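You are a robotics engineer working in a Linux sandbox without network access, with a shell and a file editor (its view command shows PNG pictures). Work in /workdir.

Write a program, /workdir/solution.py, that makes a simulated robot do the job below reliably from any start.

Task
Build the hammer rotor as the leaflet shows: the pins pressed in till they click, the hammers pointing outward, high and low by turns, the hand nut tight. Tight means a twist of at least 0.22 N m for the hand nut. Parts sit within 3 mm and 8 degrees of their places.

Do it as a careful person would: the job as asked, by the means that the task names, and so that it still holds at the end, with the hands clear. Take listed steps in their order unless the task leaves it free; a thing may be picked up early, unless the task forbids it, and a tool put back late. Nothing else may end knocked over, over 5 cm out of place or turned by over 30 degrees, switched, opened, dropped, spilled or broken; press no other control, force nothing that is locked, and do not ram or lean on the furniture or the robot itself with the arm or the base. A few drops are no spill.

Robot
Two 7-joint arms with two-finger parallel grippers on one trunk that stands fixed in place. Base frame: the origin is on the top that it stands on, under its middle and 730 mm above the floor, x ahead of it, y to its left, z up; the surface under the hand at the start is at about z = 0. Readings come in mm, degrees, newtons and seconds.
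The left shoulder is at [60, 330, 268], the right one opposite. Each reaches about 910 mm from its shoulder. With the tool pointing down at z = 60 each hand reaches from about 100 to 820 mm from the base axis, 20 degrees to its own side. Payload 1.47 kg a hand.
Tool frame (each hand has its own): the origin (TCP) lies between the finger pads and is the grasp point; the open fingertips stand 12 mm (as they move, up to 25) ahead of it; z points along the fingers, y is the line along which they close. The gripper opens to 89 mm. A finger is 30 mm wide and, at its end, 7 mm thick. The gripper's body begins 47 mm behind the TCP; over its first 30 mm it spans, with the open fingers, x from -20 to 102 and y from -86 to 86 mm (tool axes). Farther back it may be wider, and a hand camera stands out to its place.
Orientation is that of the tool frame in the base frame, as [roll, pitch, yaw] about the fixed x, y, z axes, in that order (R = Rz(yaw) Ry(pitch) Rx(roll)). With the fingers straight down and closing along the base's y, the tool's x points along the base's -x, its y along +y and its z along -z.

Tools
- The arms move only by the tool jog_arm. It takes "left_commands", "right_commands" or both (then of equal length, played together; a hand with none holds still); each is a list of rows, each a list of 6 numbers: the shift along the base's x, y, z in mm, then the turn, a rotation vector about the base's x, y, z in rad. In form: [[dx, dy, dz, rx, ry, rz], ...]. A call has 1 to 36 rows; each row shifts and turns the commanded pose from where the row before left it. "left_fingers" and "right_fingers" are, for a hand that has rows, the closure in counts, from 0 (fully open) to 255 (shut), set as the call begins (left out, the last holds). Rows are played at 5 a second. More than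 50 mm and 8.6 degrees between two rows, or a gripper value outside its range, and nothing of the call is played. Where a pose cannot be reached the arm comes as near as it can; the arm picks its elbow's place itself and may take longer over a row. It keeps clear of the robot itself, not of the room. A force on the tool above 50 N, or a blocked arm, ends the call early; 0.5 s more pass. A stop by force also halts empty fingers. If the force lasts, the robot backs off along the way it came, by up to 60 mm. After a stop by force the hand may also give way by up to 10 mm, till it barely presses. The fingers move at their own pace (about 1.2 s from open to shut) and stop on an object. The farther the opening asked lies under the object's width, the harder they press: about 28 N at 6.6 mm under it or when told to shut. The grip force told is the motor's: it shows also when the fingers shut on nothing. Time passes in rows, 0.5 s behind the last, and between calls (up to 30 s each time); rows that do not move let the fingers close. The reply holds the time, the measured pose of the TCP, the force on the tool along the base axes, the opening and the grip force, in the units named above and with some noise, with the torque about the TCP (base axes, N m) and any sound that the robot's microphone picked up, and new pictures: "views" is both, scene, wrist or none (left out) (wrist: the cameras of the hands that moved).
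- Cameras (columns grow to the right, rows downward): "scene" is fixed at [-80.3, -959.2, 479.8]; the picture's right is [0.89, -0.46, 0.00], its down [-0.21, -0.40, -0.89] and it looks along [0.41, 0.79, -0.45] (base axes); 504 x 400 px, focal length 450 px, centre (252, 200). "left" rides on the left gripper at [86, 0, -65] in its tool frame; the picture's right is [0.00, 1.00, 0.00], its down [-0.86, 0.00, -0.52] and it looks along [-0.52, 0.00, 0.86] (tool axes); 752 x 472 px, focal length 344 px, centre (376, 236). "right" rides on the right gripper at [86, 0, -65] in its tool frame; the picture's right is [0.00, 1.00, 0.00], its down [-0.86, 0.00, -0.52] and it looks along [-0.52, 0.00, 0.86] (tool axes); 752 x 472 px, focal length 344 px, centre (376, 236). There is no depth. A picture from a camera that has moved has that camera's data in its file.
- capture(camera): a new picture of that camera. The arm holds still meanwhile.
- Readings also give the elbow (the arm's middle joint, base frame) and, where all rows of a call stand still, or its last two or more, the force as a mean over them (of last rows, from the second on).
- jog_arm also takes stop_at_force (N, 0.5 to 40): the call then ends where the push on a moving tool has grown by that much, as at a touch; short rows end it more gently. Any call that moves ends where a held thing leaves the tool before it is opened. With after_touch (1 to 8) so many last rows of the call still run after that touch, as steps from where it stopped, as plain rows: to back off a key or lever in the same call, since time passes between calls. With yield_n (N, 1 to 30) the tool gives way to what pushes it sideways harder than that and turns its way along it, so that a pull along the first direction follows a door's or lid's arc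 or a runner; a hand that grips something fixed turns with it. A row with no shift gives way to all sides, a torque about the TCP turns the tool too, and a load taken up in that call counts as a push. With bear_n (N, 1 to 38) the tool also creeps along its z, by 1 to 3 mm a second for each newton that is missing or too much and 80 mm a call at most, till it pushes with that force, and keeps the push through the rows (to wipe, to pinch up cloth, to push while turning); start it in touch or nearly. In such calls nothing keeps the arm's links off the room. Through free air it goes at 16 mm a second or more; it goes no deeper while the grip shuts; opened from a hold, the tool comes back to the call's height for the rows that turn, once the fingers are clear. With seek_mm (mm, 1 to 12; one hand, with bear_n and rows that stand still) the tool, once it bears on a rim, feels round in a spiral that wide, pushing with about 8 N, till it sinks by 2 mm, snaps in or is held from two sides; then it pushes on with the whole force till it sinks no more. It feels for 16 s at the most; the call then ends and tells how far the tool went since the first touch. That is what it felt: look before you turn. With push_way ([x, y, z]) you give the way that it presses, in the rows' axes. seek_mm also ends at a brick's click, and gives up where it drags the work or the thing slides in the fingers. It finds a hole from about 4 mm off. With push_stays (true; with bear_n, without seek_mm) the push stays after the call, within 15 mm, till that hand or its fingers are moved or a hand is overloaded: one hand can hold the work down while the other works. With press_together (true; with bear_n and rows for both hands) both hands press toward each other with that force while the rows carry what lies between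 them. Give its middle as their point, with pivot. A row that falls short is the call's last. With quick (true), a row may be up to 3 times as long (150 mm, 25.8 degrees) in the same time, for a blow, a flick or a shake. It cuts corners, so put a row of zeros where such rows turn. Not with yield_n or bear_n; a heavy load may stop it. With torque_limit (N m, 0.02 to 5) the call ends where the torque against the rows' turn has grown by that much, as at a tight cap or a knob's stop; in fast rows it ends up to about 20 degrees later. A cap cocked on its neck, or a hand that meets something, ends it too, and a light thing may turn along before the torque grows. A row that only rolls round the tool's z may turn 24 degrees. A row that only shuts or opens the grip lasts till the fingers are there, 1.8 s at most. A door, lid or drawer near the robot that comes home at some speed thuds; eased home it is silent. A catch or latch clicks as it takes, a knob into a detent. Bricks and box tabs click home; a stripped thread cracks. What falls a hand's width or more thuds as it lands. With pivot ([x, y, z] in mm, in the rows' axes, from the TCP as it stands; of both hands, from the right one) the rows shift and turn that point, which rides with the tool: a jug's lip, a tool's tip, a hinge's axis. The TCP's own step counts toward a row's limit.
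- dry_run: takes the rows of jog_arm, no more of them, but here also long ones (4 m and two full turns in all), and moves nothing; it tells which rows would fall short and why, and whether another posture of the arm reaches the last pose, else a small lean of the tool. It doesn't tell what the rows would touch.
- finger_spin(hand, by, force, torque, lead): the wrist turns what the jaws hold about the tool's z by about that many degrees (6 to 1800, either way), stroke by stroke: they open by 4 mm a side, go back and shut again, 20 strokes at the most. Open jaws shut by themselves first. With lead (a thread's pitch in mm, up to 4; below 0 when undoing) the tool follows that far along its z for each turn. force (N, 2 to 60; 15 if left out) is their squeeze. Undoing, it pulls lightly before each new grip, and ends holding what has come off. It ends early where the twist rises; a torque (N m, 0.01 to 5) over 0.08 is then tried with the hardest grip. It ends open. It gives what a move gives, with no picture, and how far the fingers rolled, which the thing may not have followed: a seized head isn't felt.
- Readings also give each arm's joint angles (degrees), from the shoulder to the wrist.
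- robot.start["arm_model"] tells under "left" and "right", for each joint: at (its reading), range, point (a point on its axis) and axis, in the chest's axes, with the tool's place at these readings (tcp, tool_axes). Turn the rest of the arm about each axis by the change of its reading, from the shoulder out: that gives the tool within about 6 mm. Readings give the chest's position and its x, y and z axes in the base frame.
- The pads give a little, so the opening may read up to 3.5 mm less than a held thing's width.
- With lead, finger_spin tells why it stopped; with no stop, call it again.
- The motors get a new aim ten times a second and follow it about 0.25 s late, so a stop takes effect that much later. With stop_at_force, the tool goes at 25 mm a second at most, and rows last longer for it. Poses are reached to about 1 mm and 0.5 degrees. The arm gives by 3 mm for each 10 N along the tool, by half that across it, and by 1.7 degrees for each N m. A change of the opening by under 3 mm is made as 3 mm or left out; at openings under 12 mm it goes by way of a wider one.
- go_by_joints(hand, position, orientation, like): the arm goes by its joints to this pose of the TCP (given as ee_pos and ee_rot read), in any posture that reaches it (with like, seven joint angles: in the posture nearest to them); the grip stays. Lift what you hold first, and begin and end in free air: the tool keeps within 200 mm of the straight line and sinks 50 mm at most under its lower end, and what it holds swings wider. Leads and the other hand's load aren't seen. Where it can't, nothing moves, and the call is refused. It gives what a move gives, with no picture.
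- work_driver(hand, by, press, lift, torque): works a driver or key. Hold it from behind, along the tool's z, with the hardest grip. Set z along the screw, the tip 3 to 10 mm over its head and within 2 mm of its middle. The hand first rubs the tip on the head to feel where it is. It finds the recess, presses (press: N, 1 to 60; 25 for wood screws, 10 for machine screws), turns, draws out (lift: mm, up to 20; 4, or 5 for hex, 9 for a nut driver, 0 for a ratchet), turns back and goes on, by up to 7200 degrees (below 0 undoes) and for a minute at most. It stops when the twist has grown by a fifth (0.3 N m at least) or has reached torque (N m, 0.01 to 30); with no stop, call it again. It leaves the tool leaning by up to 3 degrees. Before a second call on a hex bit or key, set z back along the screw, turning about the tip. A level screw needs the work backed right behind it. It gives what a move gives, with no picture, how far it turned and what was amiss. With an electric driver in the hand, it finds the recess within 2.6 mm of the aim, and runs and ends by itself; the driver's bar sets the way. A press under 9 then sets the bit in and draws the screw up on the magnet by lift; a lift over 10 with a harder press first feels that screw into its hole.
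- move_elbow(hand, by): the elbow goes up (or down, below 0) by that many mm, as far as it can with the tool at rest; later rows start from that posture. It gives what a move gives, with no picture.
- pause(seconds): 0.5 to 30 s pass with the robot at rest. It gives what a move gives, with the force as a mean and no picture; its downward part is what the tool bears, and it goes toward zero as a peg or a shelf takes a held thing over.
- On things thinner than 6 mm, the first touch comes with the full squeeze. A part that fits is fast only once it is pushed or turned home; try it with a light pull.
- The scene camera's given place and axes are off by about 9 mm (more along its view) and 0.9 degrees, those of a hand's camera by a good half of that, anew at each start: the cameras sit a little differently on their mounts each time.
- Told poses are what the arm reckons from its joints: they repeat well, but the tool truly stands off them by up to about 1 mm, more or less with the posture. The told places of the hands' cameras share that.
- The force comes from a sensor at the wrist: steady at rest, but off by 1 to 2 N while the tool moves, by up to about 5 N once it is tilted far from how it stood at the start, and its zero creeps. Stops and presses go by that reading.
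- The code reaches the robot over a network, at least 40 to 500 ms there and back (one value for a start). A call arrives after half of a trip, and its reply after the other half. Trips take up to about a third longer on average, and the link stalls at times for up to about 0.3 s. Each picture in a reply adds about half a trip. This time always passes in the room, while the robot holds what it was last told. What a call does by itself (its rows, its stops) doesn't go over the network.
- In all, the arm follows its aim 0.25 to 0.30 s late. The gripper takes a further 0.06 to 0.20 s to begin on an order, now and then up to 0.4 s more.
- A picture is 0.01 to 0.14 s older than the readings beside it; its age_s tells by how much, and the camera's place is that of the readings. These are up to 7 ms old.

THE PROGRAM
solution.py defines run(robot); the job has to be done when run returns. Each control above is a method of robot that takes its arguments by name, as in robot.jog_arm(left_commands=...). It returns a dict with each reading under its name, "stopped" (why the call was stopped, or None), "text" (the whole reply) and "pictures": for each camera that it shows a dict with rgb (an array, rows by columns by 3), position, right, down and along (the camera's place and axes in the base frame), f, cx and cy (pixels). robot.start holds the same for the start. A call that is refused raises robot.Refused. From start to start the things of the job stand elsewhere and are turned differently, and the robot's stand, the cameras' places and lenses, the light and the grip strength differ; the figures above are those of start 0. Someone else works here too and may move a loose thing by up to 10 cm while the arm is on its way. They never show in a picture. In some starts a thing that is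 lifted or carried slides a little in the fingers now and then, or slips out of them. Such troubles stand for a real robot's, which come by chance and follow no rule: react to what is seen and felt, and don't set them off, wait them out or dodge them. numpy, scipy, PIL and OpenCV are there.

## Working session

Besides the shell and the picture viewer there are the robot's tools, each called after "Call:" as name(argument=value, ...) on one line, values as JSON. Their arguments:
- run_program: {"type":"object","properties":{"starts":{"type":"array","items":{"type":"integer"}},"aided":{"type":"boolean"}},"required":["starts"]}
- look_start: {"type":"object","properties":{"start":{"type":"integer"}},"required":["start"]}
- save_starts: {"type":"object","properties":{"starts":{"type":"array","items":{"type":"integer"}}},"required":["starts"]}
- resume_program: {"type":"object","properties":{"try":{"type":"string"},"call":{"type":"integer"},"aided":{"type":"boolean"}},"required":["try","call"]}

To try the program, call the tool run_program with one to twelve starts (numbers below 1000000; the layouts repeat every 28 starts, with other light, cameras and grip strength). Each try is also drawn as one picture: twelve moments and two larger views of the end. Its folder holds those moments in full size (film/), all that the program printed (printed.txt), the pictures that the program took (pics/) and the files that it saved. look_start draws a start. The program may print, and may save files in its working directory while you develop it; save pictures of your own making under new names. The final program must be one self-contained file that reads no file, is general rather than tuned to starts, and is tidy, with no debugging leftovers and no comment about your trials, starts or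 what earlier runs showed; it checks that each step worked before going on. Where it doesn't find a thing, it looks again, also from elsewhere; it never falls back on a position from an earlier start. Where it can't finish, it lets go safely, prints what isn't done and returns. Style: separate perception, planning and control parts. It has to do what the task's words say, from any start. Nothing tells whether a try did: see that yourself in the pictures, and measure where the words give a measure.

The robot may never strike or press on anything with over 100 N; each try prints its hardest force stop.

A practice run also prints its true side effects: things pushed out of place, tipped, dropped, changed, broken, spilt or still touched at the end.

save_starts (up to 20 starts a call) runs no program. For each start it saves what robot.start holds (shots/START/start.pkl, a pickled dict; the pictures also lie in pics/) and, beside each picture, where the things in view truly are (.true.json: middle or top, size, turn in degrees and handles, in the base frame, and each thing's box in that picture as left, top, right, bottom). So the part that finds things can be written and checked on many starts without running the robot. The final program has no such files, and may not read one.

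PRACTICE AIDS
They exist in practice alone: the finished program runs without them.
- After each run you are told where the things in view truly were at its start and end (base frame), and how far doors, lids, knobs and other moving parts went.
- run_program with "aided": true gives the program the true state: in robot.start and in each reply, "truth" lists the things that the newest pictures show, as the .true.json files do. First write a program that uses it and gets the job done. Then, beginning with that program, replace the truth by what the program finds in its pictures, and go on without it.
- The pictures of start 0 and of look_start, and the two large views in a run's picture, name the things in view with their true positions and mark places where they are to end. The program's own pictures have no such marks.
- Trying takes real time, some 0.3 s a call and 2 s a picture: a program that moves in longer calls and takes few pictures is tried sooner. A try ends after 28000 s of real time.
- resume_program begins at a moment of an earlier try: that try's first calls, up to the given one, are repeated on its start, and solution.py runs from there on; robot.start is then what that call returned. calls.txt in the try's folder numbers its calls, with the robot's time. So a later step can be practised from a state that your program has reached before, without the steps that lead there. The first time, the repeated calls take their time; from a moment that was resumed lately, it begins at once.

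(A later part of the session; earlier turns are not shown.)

```bash
cd /workdir && cat keep.sh && for s in 325 326 329 333; do ./keep.sh 035_start$s; done; ls runs | tail -15; ls runs/035_start326 | head
```

```text
#!/bin/bash
# keep.sh prefix : copy pictures of runs to keep/ (runs/*/pics vanish on restart)
for d in /workdir/runs/$1*; do n=$(basename $d); mkdir -p /workdir/keep/$n; cp -rn $d/pics/* /workdir/keep/$n/; done
033_start322
033_start323
034_start313
035_start324
035_start325
035_start326
035_start327
035_start328
035_start329
035_start330
035_start331
035_start332
035_start333
035_start334
035_start335
calls.txt
film
film.png
log.txt
pics
printed.txt
rec.pkl
solution.py
```

```bash
cd /workdir && ls keep/035_start326 | wc -l; ./lg 035_start326 | grep -E "^( +#|##|==)" | tail -40 | cut -c1-220; cat runs/035_start326/printed.txt | tail -15
```

```text
1102
  # parts
  # fixtures [(board [365.0 251.0 0.0] 0) (sockets [365.0 251.0 0.0] 0) (board [344.0 -351.0 0.0] 1) (rails [344.0 -351.0 0.0] 1) (pedestal [344.0 -351.0 0.0] 1) (leaflet [558.0 -34.0 0.0] 4)]
  # no plan hand nut
## hand nut: no hand nut is to be seen
== mark 1802 recover wall3694
  # track rotor [0. 0. 0.] [0. 0. 0.] q0.70 n2014 TRUE-est [-0.7  0.   0. ] y123.0 T0
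  # find_rotor [0. 0. 0.] [0. 0. 0.] q0.70 n2014
  # seated hammer 90 [-0.2 -0.  -0.3] [-0.5  4.2 -0.4] q0.75 n168
  # seated hammer -90 [-0.2 -0.4 -0.2] [ 0.4  3.6 -0.4] q0.69 n176
  # seated hammer 0 [-0.  -0.3 -0.4] [-0.2  2.6 -1.6] q0.75 n202
  # seated hammer 180 [ 0.2 -0.3 -0.4] [ 1.3  2.8 -0. ] q0.74 n157
  # track rotor [-0.  0.  0.] [0. 0. 0.] q0.70 n2020 TRUE-est [-0.7  0.   0. ] y123.0 T0
  # find_rotor [-0.  0.  0.] [0. 0. 0.] q0.70 n2020
  # parts
  # fixtures [(board [365.0 250.0 0.0] 0) (sockets [365.0 250.0 0.0] 0) (board [344.0 -351.0 0.0] 1) (rails [344.0 -351.0 0.0] 1) (pedestal [344.0 -351.0 0.0] 1) (leaflet [558.0 -34.0 0.0] 4)]
  # track rotor [0. 0. 0.] [ 0.  0. -0.] q0.70 n2020 TRUE-est [-0.7  0.   0. ] y123.0 T0
  # find_rotor [0. 0. 0.] [0. 0. 0.] q0.70 n2020
  # parts
  # fixtures [(board [365.0 250.0 0.0] 0) (sockets [365.0 250.0 0.0] 0) (board [344.0 -351.0 0.0] 1) (rails [344.0 -351.0 0.0] 1) (pedestal [344.0 -351.0 0.0] 1) (leaflet [558.0 -34.0 0.0] 4)]
  # no plan hand nut
## hand nut: no hand nut is to be seen
== mark 1923 recover wall3911
  # track rotor [-0.1 -0.1  0. ] [ 0.  0. -0.] q0.70 n2025 TRUE-est [-0.6  0.1  0. ] y123.0 T0
  # find_rotor [-0.1 -0.1  0. ] [ 0.  0. -0.] q0.70 n2025
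  # seated hammer 90 [-0.1 -0.1 -0.3] [-0.6  3.8 -0.2] q0.72 n168
  # seated hammer -90 [-0.  -0.6 -0.4] [ 0.2  4.4 -0.3] q0.70 n176
  # seated hammer 0 [ 0.1 -0.2 -0.8] [-0.1  2.7 -1.9] q0.76 n203
  # seated hammer 180 [ 0.3 -0.3 -0.8] [ 1.7  3.  -0. ] q0.75 n157
  # track rotor [-0. -0.  0.] [0. 0. 0.] q0.70 n2025 TRUE-est [-0.6  0.1  0. ] y123.0 T0
  # find_rotor [-0. -0.  0.] [0. 0. 0.] q0.70 n2025
  # parts
  # fixtures [(board [365.0 251.0 0.0] 0) (sockets [365.0 251.0 0.0] 0) (board [344.0 -351.0 0.0] 1) (rails [344.0 -351.0 0.0] 1) (pedestal [344.0 -351.0 0.0] 1) (leaflet [558.0 -34.0 0.0] 4)]
  # track rotor [0. 0. 0.] [0. 0. 0.] q0.70 n2025 TRUE-est [-0.6  0.1  0. ] y123.0 T0
  # find_rotor [0. 0. 0.] [0. 0. 0.] q0.70 n2025
  # parts
  # fixtures [(board [365.0 251.0 0.0] 0) (sockets [365.0 251.0 0.0] 0) (board [344.0 -351.0 0.0] 1) (rails [344.0 -351.0 0.0] 1) (pedestal [344.0 -351.0 0.0] 1) (leaflet [558.0 -34.0 0.0] 4)]
  # no plan hand nut
## hand nut: no hand nut is to be seen
## Gave up at: hand nut [hand nut is not on the rotor the hand nut is not tight]
== mark 2046 end wall4136
hammer 3: injected
upper spacer 4: injected
upper spacer 1: the left arm did not arrive: stopped in row 10 (left hand): the held thing left the tool; the commanded pose is now the measured one
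upper spacer 3: injected
washer: the washer did not come up in the fingers
washer: it does not go onto its seat
hand nut: the right arm did not arrive: stopped in row 6 (right hand): the held thing left the tool; the commanded pose is now the measured one
hand nut: no hand nut is to be seen
hand nut: no hand nut is to be seen
hand nut: no hand nut is to be seen
hand nut: no hand nut is to be seen
hand nut: no hand nut is to be seen
hand nut: no hand nut is to be seen
hand nut: no hand nut is to be seen
Gave up at: hand nut ['hand nut is not on the rotor', 'the hand nut is not tight']
```

```bash
cd /workdir && cat src/25_find.py
```

```text
FLAT = freedom((4, 4, 0), (0, 0, 5))
FREE = freedom((4, 4, 4), (15, 15, 15))
SEEN = 0.35
CLEARLY_SEEN = 0.5
COLOURS = {SHORT: "brass", LONG: "dark", NUT: "red"}
YAWS = {DISC: range(0, 90, 5), HAMMER: range(0, 180, 5), WASHER: [0], NUT: [0]}
# Tilts and heights at which a round part leans on the edge of a board.
LEANING_ON_BOARD = {SHORT: ((26, 9.3), (38, 10)), LONG: ((-72, 15),), NUT: ((18, 13),)}
# How a part rests on the rotor: distance from the hub, height of its foot, turn from the radial line, and tilts.
ON_ROTOR = {DISC: ((70, 0, 0, range(22, 80, 7)), (115, 0, 0, range(22, 80, 7))),
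            PIN: ((32, FLANGE_TOP, 90, [90]), (60, 0, 180, range(40, 77, 6)))}


def correlate(image, kernel):
    return cv2.filter2D(image.astype(np.float32), -1, kernel.astype(np.float32), borderType=cv2.BORDER_CONSTANT)


def is_table(colours):
    return (np.abs(colours[..., 1]) < 0.095) & (np.abs(colours[..., 2]) < 0.065) & (colours[..., 0] > -0.9)


class TableTop:
    """Where the table top was seen, in 2 mm cells from the corner low."""

    def __init__(self, bare, low):
        self.bare, self.low = bare, low
        wide = cv2.morphologyEx(bare.astype(np.uint8), cv2.MORPH_OPEN, np.ones((9, 9)))
        self.outline = cv2.convexHull((low + 2 * np.argwhere(wide | (not wide.any()))).astype(np.float32))

    def is_bare(self, point, radius):
        """Whether nothing but table top shows round that point."""
        cells = ((point[:2] + grid(radius, 2)[:, :2] - self.low) / 2).round().astype(int)
        return np.all((cells >= 0) & (cells < self.bare.shape)) and self.bare[tuple(cells.T)].mean() > 0.97

    def bears(self, point):
        return cv2.pointPolygonTest(self.outline, (float(point[0]), float(point[1])), True) > 5


class Survey:
    """Several views, laid over each other on a rectangle of the table."""

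    def __init__(self, views, low, high):
        self.views, self.low, self.high = views, np.array(low, float), np.array(high, float)
        self.free = [255 * view.free_of_fingers().astype(np.uint8) for view in views]

    def cell_counts(self, step):
        return tuple(int(count) for count in np.ceil((self.high - self.low) / step))

    def layers(self, step, z, image_of, reach=math.inf):
        """Yields each view, the window of cells that it covers at height z, its image there and its valid cells."""
        for view, free in zip(self.views, self.free):
            camera = view.camera
            corners = view.on_level(view.size * np.array([[0, 0], [0, 1], [1, 0], [1, 1]]), z)[:, :2]
            corners = (np.clip(corners, camera.p[:2] - reach, camera.p[:2] + reach) - self.low) / step
            first, last = np.clip([corners.min(0), corners.max(0)], 0, self.cell_counts(step)).astype(int)
            rows, columns = map(int, last - first)
            if min(rows, columns) < 4:
                continue
            lens = np.array([[view.focal, 0, view.centre[0]], [0, view.focal, view.centre[1]], [0, 0, 1]])
            origin = (*(self.low + step * first), z) - camera.p
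            warp = lens @ camera.R.T @ np.column_stack([(0, step, 0), (step, 0, 0), origin])
            flags = cv2.INTER_LINEAR | cv2.WARP_INVERSE_MAP
            image, valid = (cv2.warpPerspective(source, warp, (columns, rows), flags=flags)
                            for source in (image_of(view), free))
            yield view, tuple(map(slice, first, last)), image, cv2.erode(valid, np.ones((3, 3))) == 255

    @cached_property
    def colour_maps(self):
        """For each 2 mm cell its median colour (NaN where no view shows it), and whether any view shows table there."""
        stack = np.full((len(self.views), *self.cell_counts(2), 3), 127, np.int8)
        count, table = np.zeros(self.cell_counts(2), int), np.zeros(self.cell_counts(2), bool)
        for layer, (_, window, image, valid) in zip(stack, self.layers(2, BOARD_TOP, View.colours)):
            layer[window][valid] = np.clip(np.round(50 * image[valid]), -126, 126)
            count[window] += valid
            table[window] |= valid & is_table(image)
        stack.sort(0)
        middle = sum(np.take_along_axis(stack, rank[None, ..., None], 0)[0] / np.float32(100)
                     for rank in ((count - 1) // 2, count // 2))
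        return np.where(count[..., None] > 0, middle, np.nan), table

    @property
    def colours(self):
        return self.colour_maps[0]

    @cached_property
    def table(self):
        return TableTop(is_table(self.colours), self.low)

    def edge_map(self, z):
        """Mean edge direction of the views at height z, in 1.25 mm cells."""
        total = np.zeros((*self.cell_counts(1.25), 2), np.float32)
        count = np.full((*self.cell_counts(1.25), 1), 0.5, np.float32)
        for view, window, image, valid in self.layers(1.25, z, lambda view: view.tones, 480):
            total[window] += edge_directions(image, view.grain)[0] * valid[..., None]
            count[window] += valid[..., None]
        return total / count

    def peaks(self, score_maps, step, count, apart):
        """Yields (score, number of the map, position) of the highest peaks in a series of score maps."""
        best, layer = np.full(self.cell_counts(step), -1, np.float32), np.zeros(self.cell_counts(step), np.uint8)
        for number, scores in enumerate(score_maps):
            layer[scores > best] = number
            np.maximum(best, scores, out=best)
        for _ in range(count):
            cell = np.unravel_index(best.argmax(), best.shape)
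            yield best[cell], layer[cell], self.low + step * np.array(cell)
            cv2.circle(best, (int(cell[1]), int(cell[0])), int(apart / step), -1.0, -1)

    def outline_peaks(self, shape, rest, yaws, count):
        """Poses at which the edges that the shape shows from above are found best."""
        local, tangents = shape.edges(rest.into(rest.p + 1e5 * UP))
        heights = rest.out(local)[:, 2]
        z = np.sort(heights)[len(heights) // 2]
        keep, half = np.abs(heights - z) < 2, int(shape.extent / 1.25) + 2
        edges = cv2.split(self.edge_map(z))

        def scores(yaw):
            R = about_z(yaw) @ rest.R
            cells = tuple(((local[keep] @ R.T)[:, :2] / 1.25 + half).round().astype(int).T)
            tx, ty, _ = (tangents[keep] @ R.T).T
            kernels = np.zeros((2, 2 * half + 1, 2 * half + 1))
            np.add.at(kernels[0], cells, (tx * tx - ty * ty) / len(tx))
            np.add.at(kernels[1], cells, -2 * tx * ty / len(tx))
            return sum(map(correlate, edges, kernels))

        return [Pose(np.array([*place, rest.p[2]]), about_z(yaws[layer]) @ rest.R)
                for score, layer, place in self.peaks(map(scores, yaws), 1.25, count, 20) if score > 0.2]

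    def likeness(self, colour):
        """From 0 to 1 for each cell: how clearly it is "brass", "red", "dark", or "gleam" (a thin bright streak)."""
        light, warm, green = cv2.split(np.nan_to_num(self.colours))
        if colour == "gleam":
            brush = cv2.getStructuringElement(cv2.MORPH_ELLIPSE, (7, 7))
            return np.clip(cv2.morphologyEx(light, cv2.MORPH_TOPHAT, brush) / 0.4, 0, 1)
        if colour == "dark":
            around = cv2.medianBlur(np.clip(160 + 50 * light, 0, 255).astype(np.uint8), 41) / np.float32(50) - 3.2
            return np.clip((around - light - 0.25) / 0.9, 0, 1) * (warm < 0.08)
        return np.clip((warm - 0.1) / 0.3, 0, 1) * ((green < -0.2) if colour == "red" else (green > -0.15))

    def spots(self, colour, radius):
        """Level poses at the middles of the patches of that colour and about that radius."""
        likeness = cv2.GaussianBlur(self.likeness(colour), (0, 0), radius / 3)
        likeness *= likeness >= cv2.dilate(likeness, np.ones((5, 5)))
        return [upright(*place, 0) for score, _, place in self.peaks([likeness], 2, 300, 14) if score > 0.15]

    def streaks(self, colour, half_length, half_width):
        """Level poses along the streaks of that colour and about that size."""
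        mask, x, y = np.sqrt(self.likeness(colour)), half_length, half_width
        regions = [(mask, -x, -x / 3, -y, y), (mask, -x / 3, x / 3, -y, y), (mask, x / 3, x, -y, y),
                   (1 - 0.7 * mask, -x, x, y + 2, y + 8), (1 - 0.7 * mask, -x, x, -y - 8, -y - 2),
                   (1 - 0.7 * mask, x + 3, x + 13, -y, y), (1 - 0.7 * mask, -x - 13, -x - 3, -y, y)]
        return [pose for _, pose in self.best_rectangle(regions, range(0, 180, 6), 300, 16, step=2)]

    def best_rectangle(self, regions, yaws, count, apart, step=4):
        """Poses at which each (mask, x0, x1, y0, y1) of the regions is filled best by its mask, with their scores."""
        half = int(max(math.hypot(max(map(abs, r[1:3])), max(map(abs, r[3:]))) for r in regions) / step) + 1
        ticks = step * np.arange(-half, half + 1.0)
        cells = np.stack([*np.meshgrid(ticks, ticks, indexing="ij"), np.zeros((len(ticks),) * 2)], -1)
        masks = [mask[::step // 2, ::step // 2] for mask, *_ in regions]

        def scores(yaw):
            x, y, _ = np.moveaxis(cells @ about_z(yaw), -1, 0)
            kernels = [(x >= x0) & (x <= x1) & (y >= y0) & (y <= y1) for _, x0, x1, y0, y1 in regions]
            return math.prod(correlate(mask, kernel / kernel.sum()) for mask, kernel in zip(masks, kernels))

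        return [(score, upright(*place, 0, yaws[layer]))
                for score, layer, place in self.peaks(map(scores, yaws), step, count, apart)]

    def views_of(self, point, blockers=(), most=5):
        """The nearest views in which the point is in plain sight."""
        seeing = []
        for view, free in zip(self.views, self.free):
            pixel, eye = view.project(point), view.camera.p
            if (view.inside(pixel, 12) and free[int(pixel[1]), int(pixel[0])]
                    and not any(thing.hides([point], eye)[0] for thing in blockers if thing.shape is LEAFLET)):
                seeing.append(view)
        return sorted(seeing, key=lambda view: length(view.camera.p - point))[:most]


def find_hub(views):
    """Rough pose of the bare hub from single views, so that the cameras need not be calibrated; or None."""
    sightings = []
    for view in views:
        middle = view.on_level(view.centre, 0)[:2]
        for spot in Survey([view], middle - 400, middle + 400).outline_peaks(FLANGE, upright(0, 0, 0), [0], 2):
            pose = best_slide([view], HUB, [spot @ upright(0, 0, 0, yaw) for yaw in range(0, 90, 3)], grid(3, 1))
            hub = hub_in_view(view, pose, 10)
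            spindle = judge([view], SPINDLE, hub.pose)
            if hub.points > 200 and hub.quality > 0.45 and spindle.points > 50 and spindle.quality > 0.3:
                sightings.append((hub.quality * spindle.quality, hub.pose))
    if not sightings:
        return None
    _, best = max(sightings, key=lambda sighting: sighting[0] * sum(
        merit for merit, pose in sightings if length(pose.p - sighting[1].p) < 30))
    return upright(*best.p[:2], 0, best.yaw)


def find_boards(survey):
    """The two grey boards with their sockets, rails and pedestal."""
    unseen = 0.4 * np.isnan(survey.colours[..., 0])
    grey, table = (survey.colours[..., 1] < -0.18) + unseen, is_table(survey.colours) + unseen
    x, y = BOARD.solids[0].high[:2]
    regions = [(grey, -x, x, -y, y)] * 2 + [(table, x, x + 16, -y, y), (table, -x - 16, -x, -y, y),
                                            (table, -x, x, y, y + 16), (table, -x, x, -y - 16, -y)]
    things = []
    for score, pose in survey.best_rectangle(regions, range(0, 180, 3), 2, 200):
        if score < 0.08:
            continue
        views = survey.views_of(pose.p, most=6)
        pose = refine(views, BOARD, pose, FLAT, reaches=(7, 4, 2.5, 1.5)).pose
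        shape, pose = max(itertools.product((SOCKETS, RAILS), (pose, pose @ upright(0, 0, 0, 180))),
                          key=lambda choice: judge(views, *choice).quality)
        things += [Thing(BOARD, pose), Thing(shape, pose)] + [Thing(PEDESTAL, pose)] * (shape is RAILS)
    return things


def find_leaflet(survey, boards):
    """The leaflet's stand: a straight foot with table before it and at both ends, and a sheet rising from it."""
    colours, table = survey.colour_maps
    paper = (colours[..., 1] < -0.08).astype(np.uint8)
    for board in boards:
        corners = (board.surface()[:, 1::-1] - survey.low[::-1]) / 2
        cv2.fillConvexPoly(paper, cv2.convexHull(corners.astype(np.int32)), 0)
    w = LEAFLET_WIDTH / 2
    regions = [(paper, 4, 40, -w, -w / 3), (paper, 4, 40, -w / 3, w / 3), (paper, 4, 40, w / 3, w),
               (table, -20, 4, -w, w), (1 - paper, -20, 4, -w, w),
               (table, 4, 40, w, w + 28), (table, 4, 40, -w - 28, -w)]
    faces = [best_slide(survey.views, SHEET, [Pose(foot.p, foot.R @ about_z(yaw) @ about_y(-LEAFLET_SLOPE))
                                              for yaw in range(-3, 4)], grid(24, 2))
             for score, foot in survey.best_rectangle(regions, range(0, 360, 3), 5, 60) if score > 0.05]
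    fits = [refine(survey.views, SHEET, face, FLAT, reaches=(5, 3, 2)) for face in faces]
    return [Thing(LEAFLET, fit.pose) for fit in sorted(fits, key=lambda fit: (0.1 - fit.quality) * fit.points)[:1]]


def find_fixtures(survey):
    boards = find_boards(survey)
    return boards + find_leaflet(survey, boards)


def members(things):
    """The hub and the parts on it, in the base frame, if the rotor is among the things."""
    return [Thing(member.shape, thing.pose @ member.pose)
            for thing in things if isinstance(thing.shape, Group) for member in thing.shape.members]


def supports(things):
    """Those of the things, and of the rotor's members, that have a level top: each with the height of that top."""
    tops = {BOARD: BOARD_TOP, RAILS: RAIL_TOP, PEDESTAL: RAIL_TOP}
    found = [(thing, tops[thing.shape]) for thing in things if thing.shape in tops]
    tops = {HUB: FLANGE_TOP, HAMMER: HAMMER.top, DISC: DISC.solids[1].z1}
    return found + [(part, round(part.pose.p[2] + tops[part.shape])) for part in members(things) if part.shape in tops]


def support_heights(points, things):
    """For each point, the height of the top that a part would lie on there."""
    flat = np.asarray(points) * [1, 1, 0]
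    heights = [z * (thing.distance(flat + (z - 2) * UP) < 0) for thing, z in supports(things)]
    return np.max([flat[..., 2]] + heights, axis=0)


def lowest(shape, pose):
    return pose.out(shape.surface)[:, 2].min()


def laid(shape, spot, turns, things):
    """The part in each of the turns, on each of the tops near the spot."""
    heights = set(support_heights(spot.p + grid(shape.extent + 6, 5), things))
    poses = [Pose(spot.p * [1, 1, 0], spot.R @ R) for R in turns]
    return [pose.raised(z - lowest(shape, pose)) for pose in poses for z in heights]


def tipped(tilts, step=15):
    """Turns by each of the tilts, to sides that are about a step apart."""
    return [about_z(yaw) @ about_y(tilt) @ about_z(-yaw) for tilt in tilts
< truncated lines 275-294 >
        yield from ([pose] for pose in survey.outline_peaks(shape, rest, YAWS[shape], PART_COUNTS[shape] + 3))


def fallen_poses(survey, shape, things):
    """Like usual_poses, for a part that has fallen and may lean on anything."""
    def free(spots, most=6):
        return itertools.islice((spot for spot in spots if is_free(survey, spot.p, things)), most)

    searches = []
    if shape is PIN:
        streaks = [spot @ upright(0, aside, 0)
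                   for spot in free(survey.streaks("gleam", 32, 2.5)) for aside in (-4, 0, 4)]
        searches.append((streaks, [about_y(tilt) for tilt in range(50, 131, 5)]))
        searches += [(free(survey.outline_peaks(PIN, upright(0, 0, z - PIN.bottom), [0], 20)), [np.eye(3)])
                     for z in (0, BOARD_TOP, FLANGE_TOP)]
    if shape is HAMMER:
        angles = itertools.product((-7, 0, 7), range(-27, 28, 9), (-40, -20, 0, 20, 40, 90))
        turns = [about_z(yaw) @ about_y(pitch) @ about_x(roll) for yaw, pitch, roll in angles]
        searches.append((free(survey.streaks("dark", 28, 10)), turns))
    if shape in COLOURS:
        turns = tipped(range(0, 181 if shape is NUT else 91, 18), 18)
        searches.append((free(survey.spots(COLOURS[shape], shape.solids[0].radius), 10), turns))
    if shape in YAWS:
        turns = tipped((0, 7, 14, 21), 7) if shape is DISC else tipped((0, 12) if shape is HAMMER else (0, 15, 30))
        for z in {0, 4, 12} | {z for _, z in supports(things)}:
            peaks = survey.outline_peaks(shape, upright(0, 0, z - shape.bottom), YAWS[shape], 4 + PART_COUNTS[shape])
            searches.append((free(peaks, 2), turns))
    return (laid(shape, spot, turns, things) for spots, turns in searches for spot in spots)


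def propped_poses(survey, shape, things):
    """Like usual_poses, for a part that leans on the rotor or lies on its flange."""
    for hub in (part.pose.p for part in members(things) if part.shape is HUB and shape in ON_ROTOR):
        views, tried = survey.views_of(hub + 40 * UP, things, most=4), []
        for (radius, floor, across, tilts), bearing in itertools.product(ON_ROTOR[shape], range(0, 360, 8)):
            spot = upright(*(hub + radius * level(bearing)), bearing + across)
            tried += [slide(views, shape, pose.raised(floor), grid(32, 2))
                      for pose in laid(shape, spot, map(about_y, tilts), [])]
        for _, pose in sorted(tried, key=lambda result: -result[0])[:6]:
            pose = refine(views, shape, pose, FREE, reaches=(8, 5, 3) if shape is DISC else (3,)).pose
            yield [pose @ upright(0, 0, 0, yaw) for yaw in YAWS.get(shape, [0])]


def is_free(survey, point, things):
    """Whether a place is on the table, in sight, and not taken by one of the things."""
    height = support_heights(point, things)
    over = point * [1, 1, 0] + np.outer([height + 3, height + 10], UP)
    return ((height > 0 or survey.table.bears(point)) and len(survey.views_of(over[1], things)) >= 2
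            and all(thing.distance(over).min() > 0 for thing in things if thing.shape is not SOCKETS))


def along_pin(views, pose, heights, sideways=0.0):
    """Lightness, for each view, of the pin's near side at those heights on it and so far off its axis."""
    rows = []
    for view in views:
        toward = unit(pose.into(view.camera.p) * [1, 1, 0])
        points = np.outer(heights, UP) + 4.9 * toward + sideways * np.cross(UP, toward)
        rows.append(sample(view.tones, view.project(pose.out(points))[None])[0, :, 0] / TONE_UNIT)
    return np.array(rows)


def gleam(views, pose):
    """From 0 to 1: how much of a lying pin's back is brighter than both its flanks."""
    left, back, right = (np.array([along_pin(views, pose, range(-26, 27, 4), side) for side in sides])
                         for sides in ((-6.5, -5), (-1.5, 0, 1.5), (5, 6.5)))
    return np.clip((back.max(0) - np.maximum(left.min(0), right.min(0))) / 0.2, 0, 1).mean()


def allow_for_shine(views, shape, fit):
    """A pin mirrors what is round it, so that its outline is faint; when it lies, its gleam tells more."""
    if shape is not PIN:
        return fit
    return replace(fit, quality=fit.quality * (0.6 + gleam(views, fit.pose) if fit.pose.tilt > 30 else 1.3))


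def ring_shade(views, pose):
    """How much darker a pin at that pose is where its snap ring sits than on both sides of it."""
    line = along_pin(views, pose, SNAP_RING - 0.5 + np.arange(-3, 3.1, 0.75))
    return (np.minimum(line[:, :3].max(1), line[:, -3:].max(1)) - line[:, 3:-3].min(1)).mean()


def ring_shift(views, pose, first, last):
    """How far along itself, between first and last, a pin lies from that pose; None if its ring does not show."""
    shade, shift = max((ring_shade(views, pose @ upright(0, 0, shift)), shift) for shift in np.arange(first, last, 0.5))
    return shift if shade > 0.12 else None


def ring_down(views, pose, blockers):
    """The pose of a pin, turned end for end if need be, at which the snap ring shows at its foot."""
    shifts = np.outer(np.arange(-7, 7.1, 0.5), pose.R[:, 2]) * (pose.tilt > 30)
    ends = (slide(views, PIN, Pose(pose.p, pose.R @ about_x(flip)), shifts, blockers)[1] for flip in (0, 180))
    return max(ends, key=lambda end: ring_shade(views, end) + judge(views, PIN, end, blockers).quality)


def squared(pose):
    """The nearest pose at which a part's axis is upright or level."""
    axis = pose.R[:, 2]
    square = np.sign(axis[2]) * UP if pose.tilt < 45 else unit(axis * [1, 1, 0])
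    return Pose(pose.p, turn(swing(axis, square)) @ pose.R)


def settle(views, shape, pose, blockers):
    """Fits a part freely, then sets it on the top that bears it; squarely, unless something props it up."""
    pose = refine(views, shape, pose, FREE, blockers, (3, 2, 1.5)).pose
    props = [thing for thing in blockers if thing.surface()[:, 2].max() > lowest(shape, pose) + 4.5]
    is_propped = bool(gap(Thing(shape, pose), props) < 4)
    heights = set(support_heights(pose.out(shape.surface), blockers))
    fits = []
    for R, bonus in [(squared(pose).R, 0.05)] + [(pose.R, 0.0)] * is_propped:
        foot = lowest(shape, Pose(pose.p, R))
        rise = min((z - foot for z in heights), key=abs)
        fit = refine(views, shape, Pose(pose.p + rise * (rise > -4) * UP, R), FLAT, blockers, (2, 1.5))
        fits.append((fit.quality + bonus, fit))
    fit = max(fits, key=lambda rated: rated[0])[1]
    in_socket = any(thing.shape is SOCKETS and thing.distance(fit.pose.p - 25 * UP) < 0 for thing in blockers)
    if shape is PIN and not in_socket:
        fit = judge(views, PIN, ring_down(views, fit.pose, blockers), blockers)
    return allow_for_shine(views, shape, fit)


def overlaps(thing, others):
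    """Whether the thing would stick deep in one of the others, or is one of them seen again."""
    def sticks_in(other):
        return (other.distance(thing.surface()).min() < -3.0 or thing.distance(other.pose.p) < 1
                or other.distance(thing.pose.p) < -0.5 * thing.distance(thing.pose.p))

    twins = [other for other in others + members(others) if other.shape is thing.shape]
    return (any(thing.distance(twin.pose.p) < 6 for twin in twins)
            or any(sticks_in(other) for other in others if not (thing.shape is PIN and other.shape is SOCKETS)))


def sightings(survey, shape, groups, things, doubts):
    """Yields (merit, part) for the best fits in each group of poses; a place that proved wrong before counts less."""
    for poses in groups:
        if is_free(survey, poses[0].p, things):
            views = survey.views_of(poses[0].p, things)
            shifts = grid(10 if len(poses) > 1 and shape is not PIN else 2.6, 1.25)
            tried = sorted((slide(views, shape, pose, shifts) for pose in poses), key=lambda result: -result[0])
            for fit in (settle(views, shape, pose, things) for score, pose in tried[:3] if score > 0.17):
                if fit.quality > SEEN and fit.points > 50:
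                    doubt = 0.1 * sum(length(fit.pose.p - place) < 10 for place in doubts)
                    yield fit.quality * fit.points / (fit.points + 20) - doubt, Thing(shape, fit.pose)


def find_parts(survey, things, wanted, known=(), doubts=()):
    """The wanted number of loose parts of each shape; the search widens until all are seen clearly."""
    def lacks(parts, shape):
        return sum(part.shape is shape for part in parts) < wanted[shape]

    def choose(least):
        parts = []
        for merit, part in sorted(seen, key=lambda sighting: -sighting[0]):
            if merit > least and lacks(parts, part.shape) and not overlaps(part, things + parts):
                parts.append(part)
        return parts

    def last_poses(survey, shape, things):
        return [[part.pose] for part in known if part.shape is shape]

    seen, clear = [], []
    for search, shape in itertools.product((last_poses, usual_poses, fallen_poses, propped_poses), wanted):
        if lacks(clear, shape):
            seen += sightings(survey, shape, search(survey, shape, things + clear), things + clear, doubts)
            clear = choose(CLEARLY_SEEN)
    return choose(-math.inf)


def fit_by_ring(views, pose, blockers):
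    """Fit of a pin that lies near that pose: its sides may merge with its shadow, but its snap ring stands out."""
    shifts = grid(9, 0.7)
    shades = np.array([max(ring_shade(views, pose.shifted(shift)), 0) for shift in shifts])
    on_ring = (shades >= 0.5 * shades.max()) & (np.linalg.norm(shifts - shifts[shades.argmax()], axis=1) < 10)
    pose = pose.shifted(shifts[on_ring].mean(0))
    pose = pose @ upright(0, 0, ring_shift(views, pose, -4, 4) or 0)
    turns = (turned(pose, pose.out(SNAP_RING * UP), angle) for angle in np.arange(-6, 6.1, 0.5))
    fit = max((allow_for_shine(views, PIN, judge(views, PIN, pose, blockers)) for pose in turns),
              key=lambda fit: fit.quality)
    return replace(fit, quality=fit.quality + min(ring_shade(views, fit.pose) - 0.15, 0.2))


def track(views, thing, blockers=(), radius=12):
    """Fit of a thing that is looked for on its support, within radius of where it was."""
    shifted = best_slide(views, thing.shape, [thing.pose], grid(radius, 1), blockers)
    stayed, moved = (allow_for_shine(views, thing.shape, refine(views, thing.shape, pose, FLAT, blockers, (5, 3, 1.5)))
                     for pose in (thing.pose, shifted))
    fit = moved if moved.quality > stayed.quality + 0.06 else stayed
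    if thing.shape is PIN and fit.pose.tilt > 80:
        fit = replace(fit, pose=fit.pose @ upright(0, 0, ring_shift(views, fit.pose, -8, 8) or 0))
        return max(fit, fit_by_ring(views, thing.pose, blockers), key=lambda fit: fit.quality)
    return fit


def find_rotor(survey, rotor):
    """Fit of the partly built rotor, wherever the survey shows it; its spindle tells it from the loose disc."""
    def merit(fit):
        views = survey.views_of(fit.pose.p + 40 * UP, most=3)
        spindle = judge(views, SPINDLE, fit.pose, [Thing(rotor.shape, fit.pose)])
        change = length(fit.pose.p - rotor.pose.p) / 2000 + abs(wrap(fit.pose.yaw - rotor.pose.yaw)) / 9000
        return (fit.quality + 0.5 * spindle.quality) * (fit.points > 200) - change

    plate = next((member for member in rotor.shape.members if member.shape is DISC), Thing(FLANGE, upright(0, 0, 0)))
    fits = [track(survey.views_of(rotor.pose.p + 40 * UP, most=3), rotor)]
    for spot in survey.outline_peaks(plate.shape, plate.pose, [0], 3):
        views = survey.views_of(spot.p, most=3)
        pose = best_slide(views, rotor.shape, [upright(*spot.p[:2], 0, yaw) for yaw in range(0, 180, 3)], grid(3, 1))
        fits += [refine(views, rotor.shape, pose @ upright(0, 0, 0, quarter), FLAT) for quarter in (0, 90, 180, 270)]
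    return max(fits, key=merit)


def find_load(view, load, blockers):
    """Fit, in the tool frame, of the held part. A pin's snap ring tells whether, and how far, it has slid."""
    if load.shape is PIN and (shift := ring_shift([view], view.tool @ load.pose, -27, 14)) is not None:
        if -3.5 < shift < 2:
            return Fit(load.pose, CLEARLY_SEEN)
        if view.tool.tilt < 15 or abs(shift) < 8:
            load = Thing(PIN, load.pose @ upright(0, 0, shift))
    return fit_load(view, load, blockers)


def fit_load(view, load, blockers):
    """Like find_load, by the outline alone; the farther it seems to have slid, the plainer that has to be."""
    start, y = view.tool @ load.pose, view.tool.R[:, 1]
    x, pads = unit(np.cross(y, UP)), view.tool.out([0, 0, fingertip(view.opening) - 6])

    def slip(fit):
        across = (fit.pose.p - start.p) @ np.cross(y, unit(start.p - view.camera.p))
        return abs(across), math.degrees(length(swing(fit.pose.R[:, 2], start.R[:, 2])))

    def merit(fit):
        return (fit.quality - 0.3) * min(fit.points / max(stayed.points, 1), 1) - 0.008 * sum(slip(fit))

    basis = freedom((0.3, 0.5, 2), (1, 3, 1), np.column_stack([x, y, UP]))
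    stayed, fits = refine([view], load.shape, start, basis, blockers), []
    for angle in range(-32, 33, 8):
        R = turn(math.radians(angle) * y)
        pivoted = Pose(pads + R @ (start.p - pads), R @ start.R)
        _, pose = slide([view], load.shape, pivoted, grid(10, 0.7, x / 12, UP), blockers)
        fits.append(refine([view], load.shape, pose, basis, blockers))
    moved = max(fits, key=merit)
    fit = moved if merit(moved) > merit(stayed) + 0.06 else stayed
    shift, angle = slip(fit)
    return replace(fit, pose=view.tool.inverse() @ fit.pose if shift > 1.3 or angle > 4.5 else load.pose)


def pin_lean(view, rotor, load):
    """How far the head of the pin under a held spacer or hammer stands aside; the pins have play in their holes."""
    if load.shape in (SHORT, LONG, HAMMER):
        pin = min((part.pose for part in members([rotor]) if part.shape is PIN),
                  key=lambda pose: length(pose.p - load.pose.p))
        _, head = slide([view], PIN_HEAD, pin, grid(3.6, 0.4), [load])
        fit = refine([view], PIN_HEAD, head, FLAT, [load], (1.5,))
        if fit.quality > SEEN and fit.points > 30:
            return fit.pose.p - pin.p
    return np.zeros(3)


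def find_seated(views, part, rotor):
    """Fit, in the hub's frame, of a part on its seat; a hammer may have swung and sagged on its pin."""
    pose, others = rotor.pose @ part.pose, [rotor]
    if part.shape is HAMMER:
        tried = [(slide(views, HAMMER, swung(pose, angle, sag), grid(1, 1), others), abs(angle))
                 for angle in range(-110, 111, 2) for sag in (0, 4, 8)]
        (_, pose), _ = max(tried, key=lambda trial: trial[0][0] - min(trial[1], 30) / 400)
    elif part.shape is NUT:
        pose = best_slide(views, NUT, [pose.raised(dz) for dz in np.arange(0, 12, 0.5)], grid(1, 1), others)
    fit = refine(views, part.shape, pose, freedom((1, 1, 2), (3, 3, 4), pose.R), others, (5, 3, 1.5))
    return replace(fit, pose=rotor.pose.inverse() @ fit.pose)
```

```bash
cd /workdir && sed -n 272,297p src/25_find.py; cat t48.py; cat t47.py; ./lg 035_start326 | grep -nE "^(##|==)" | tail -22 | cut -c1-200
```

```text
def tipped(tilts, step=15):
    """Turns by each of the tilts, to sides that are about a step apart."""
    return [about_z(yaw) @ about_y(tilt) @ about_z(-yaw) for tilt in tilts
            for yaw in np.linspace(0, 360, int(360 * math.sin(math.radians(tilt)) / step) + 1, endpoint=False)]


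def usual_poses(survey, shape, things):
    """Yields groups of poses; each group holds the ways in which a part may have been laid out at one place."""
    if shape is PIN:
        for rack in (thing for thing in things if thing.shape is SOCKETS):
            yield from ([rack.pose @ upright(x, y, BOARD_TOP - PIN.bottom)] for x, y in SOCKET_PLACES)
    elif shape in COLOURS:
        boards = [thing for thing in things if thing.shape is BOARD]
        lying = [about_z(yaw) @ about_y(90) for yaw in range(0, 360 if shape is NUT else 180, 15)]
        turns = tipped((0, 180) if shape is NUT else (0,)) + lying
        for spot in survey.spots(COLOURS[shape], shape.solids[0].radius):
            ring = 20 * circle(1, 24)[0]
            downhill = -support_heights(spot.p + ring, boards) @ ring
            yield laid(shape, spot, turns, boards) + [
                Pose(spot.p + z * UP, about_z(heading(downhill)) @ about_y(tilt))
                for tilt, z in LEANING_ON_BOARD[shape] if length(downhill) > 1]
    else:
        rest = upright(0, 0, (BOARD_TOP if shape is DISC else RAIL_TOP) - shape.bottom)
        yield from ([pose] for pose in survey.outline_peaks(shape, rest, YAWS[shape], PART_COUNTS[shape] + 3))


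from t34 import *
run,d=sys.argv[1],int(sys.argv[2]); cnt=int(sys.argv[3]) if len(sys.argv)>3 else 22
job=jobat(run,d,cnt,fresh=True)
for p in job.world.parts:
    if p.shape in (PIN,WASHER) or p.pose.tilt>5: print(p.shape.name,p.pose.p,'T%d'%p.pose.tilt, min(float(t.distance(p.pose.p)) for t in job.world.things([p])))
print(plans(job,[p for p in job.world.parts if p.shape in (PIN,WASHER)]))
from dev import *
import sys
calls=[int(a) for a in sys.argv[2:]]
V=loadrun(sys.argv[1],calls)
ims=[]
for n in calls:
    v=V[n]; c=v.rotor.pose.p+[0,0,40]
    ims.append(draw(v,[],c,130,500))
save(ims,3)
1114:== mark 1096 recover wall2420
1120:== mark 1102 set down wall2436
1188:== mark 1179 holding washer wall2567
1202:== mark 1188 done washer wall2592
1211:== mark 1196 holding hand nut wall2606
1213:## hand nut: the right arm did not arrive: stopped in row 6 (right hand): the held thing left the tool; the commanded pose is now the measured one
1214:== mark 1198 recover wall2608
1312:## hand nut: no hand nut is to be seen
1313:== mark 1318 recover wall2815
1412:## hand nut: no hand nut is to be seen
1413:== mark 1439 recover wall3034
1512:## hand nut: no hand nut is to be seen
1513:== mark 1560 recover wall3246
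1612:## hand nut: no hand nut is to be seen
1613:== mark 1681 recover wall3471
1712:## hand nut: no hand nut is to be seen
1713:== mark 1802 recover wall3694
1812:## hand nut: no hand nut is to be seen
1813:== mark 1923 recover wall3911
1912:## hand nut: no hand nut is to be seen
1913:## Gave up at: hand nut [hand nut is not on the rotor the hand nut is not tight]
1915:== mark 2046 end wall4136
```

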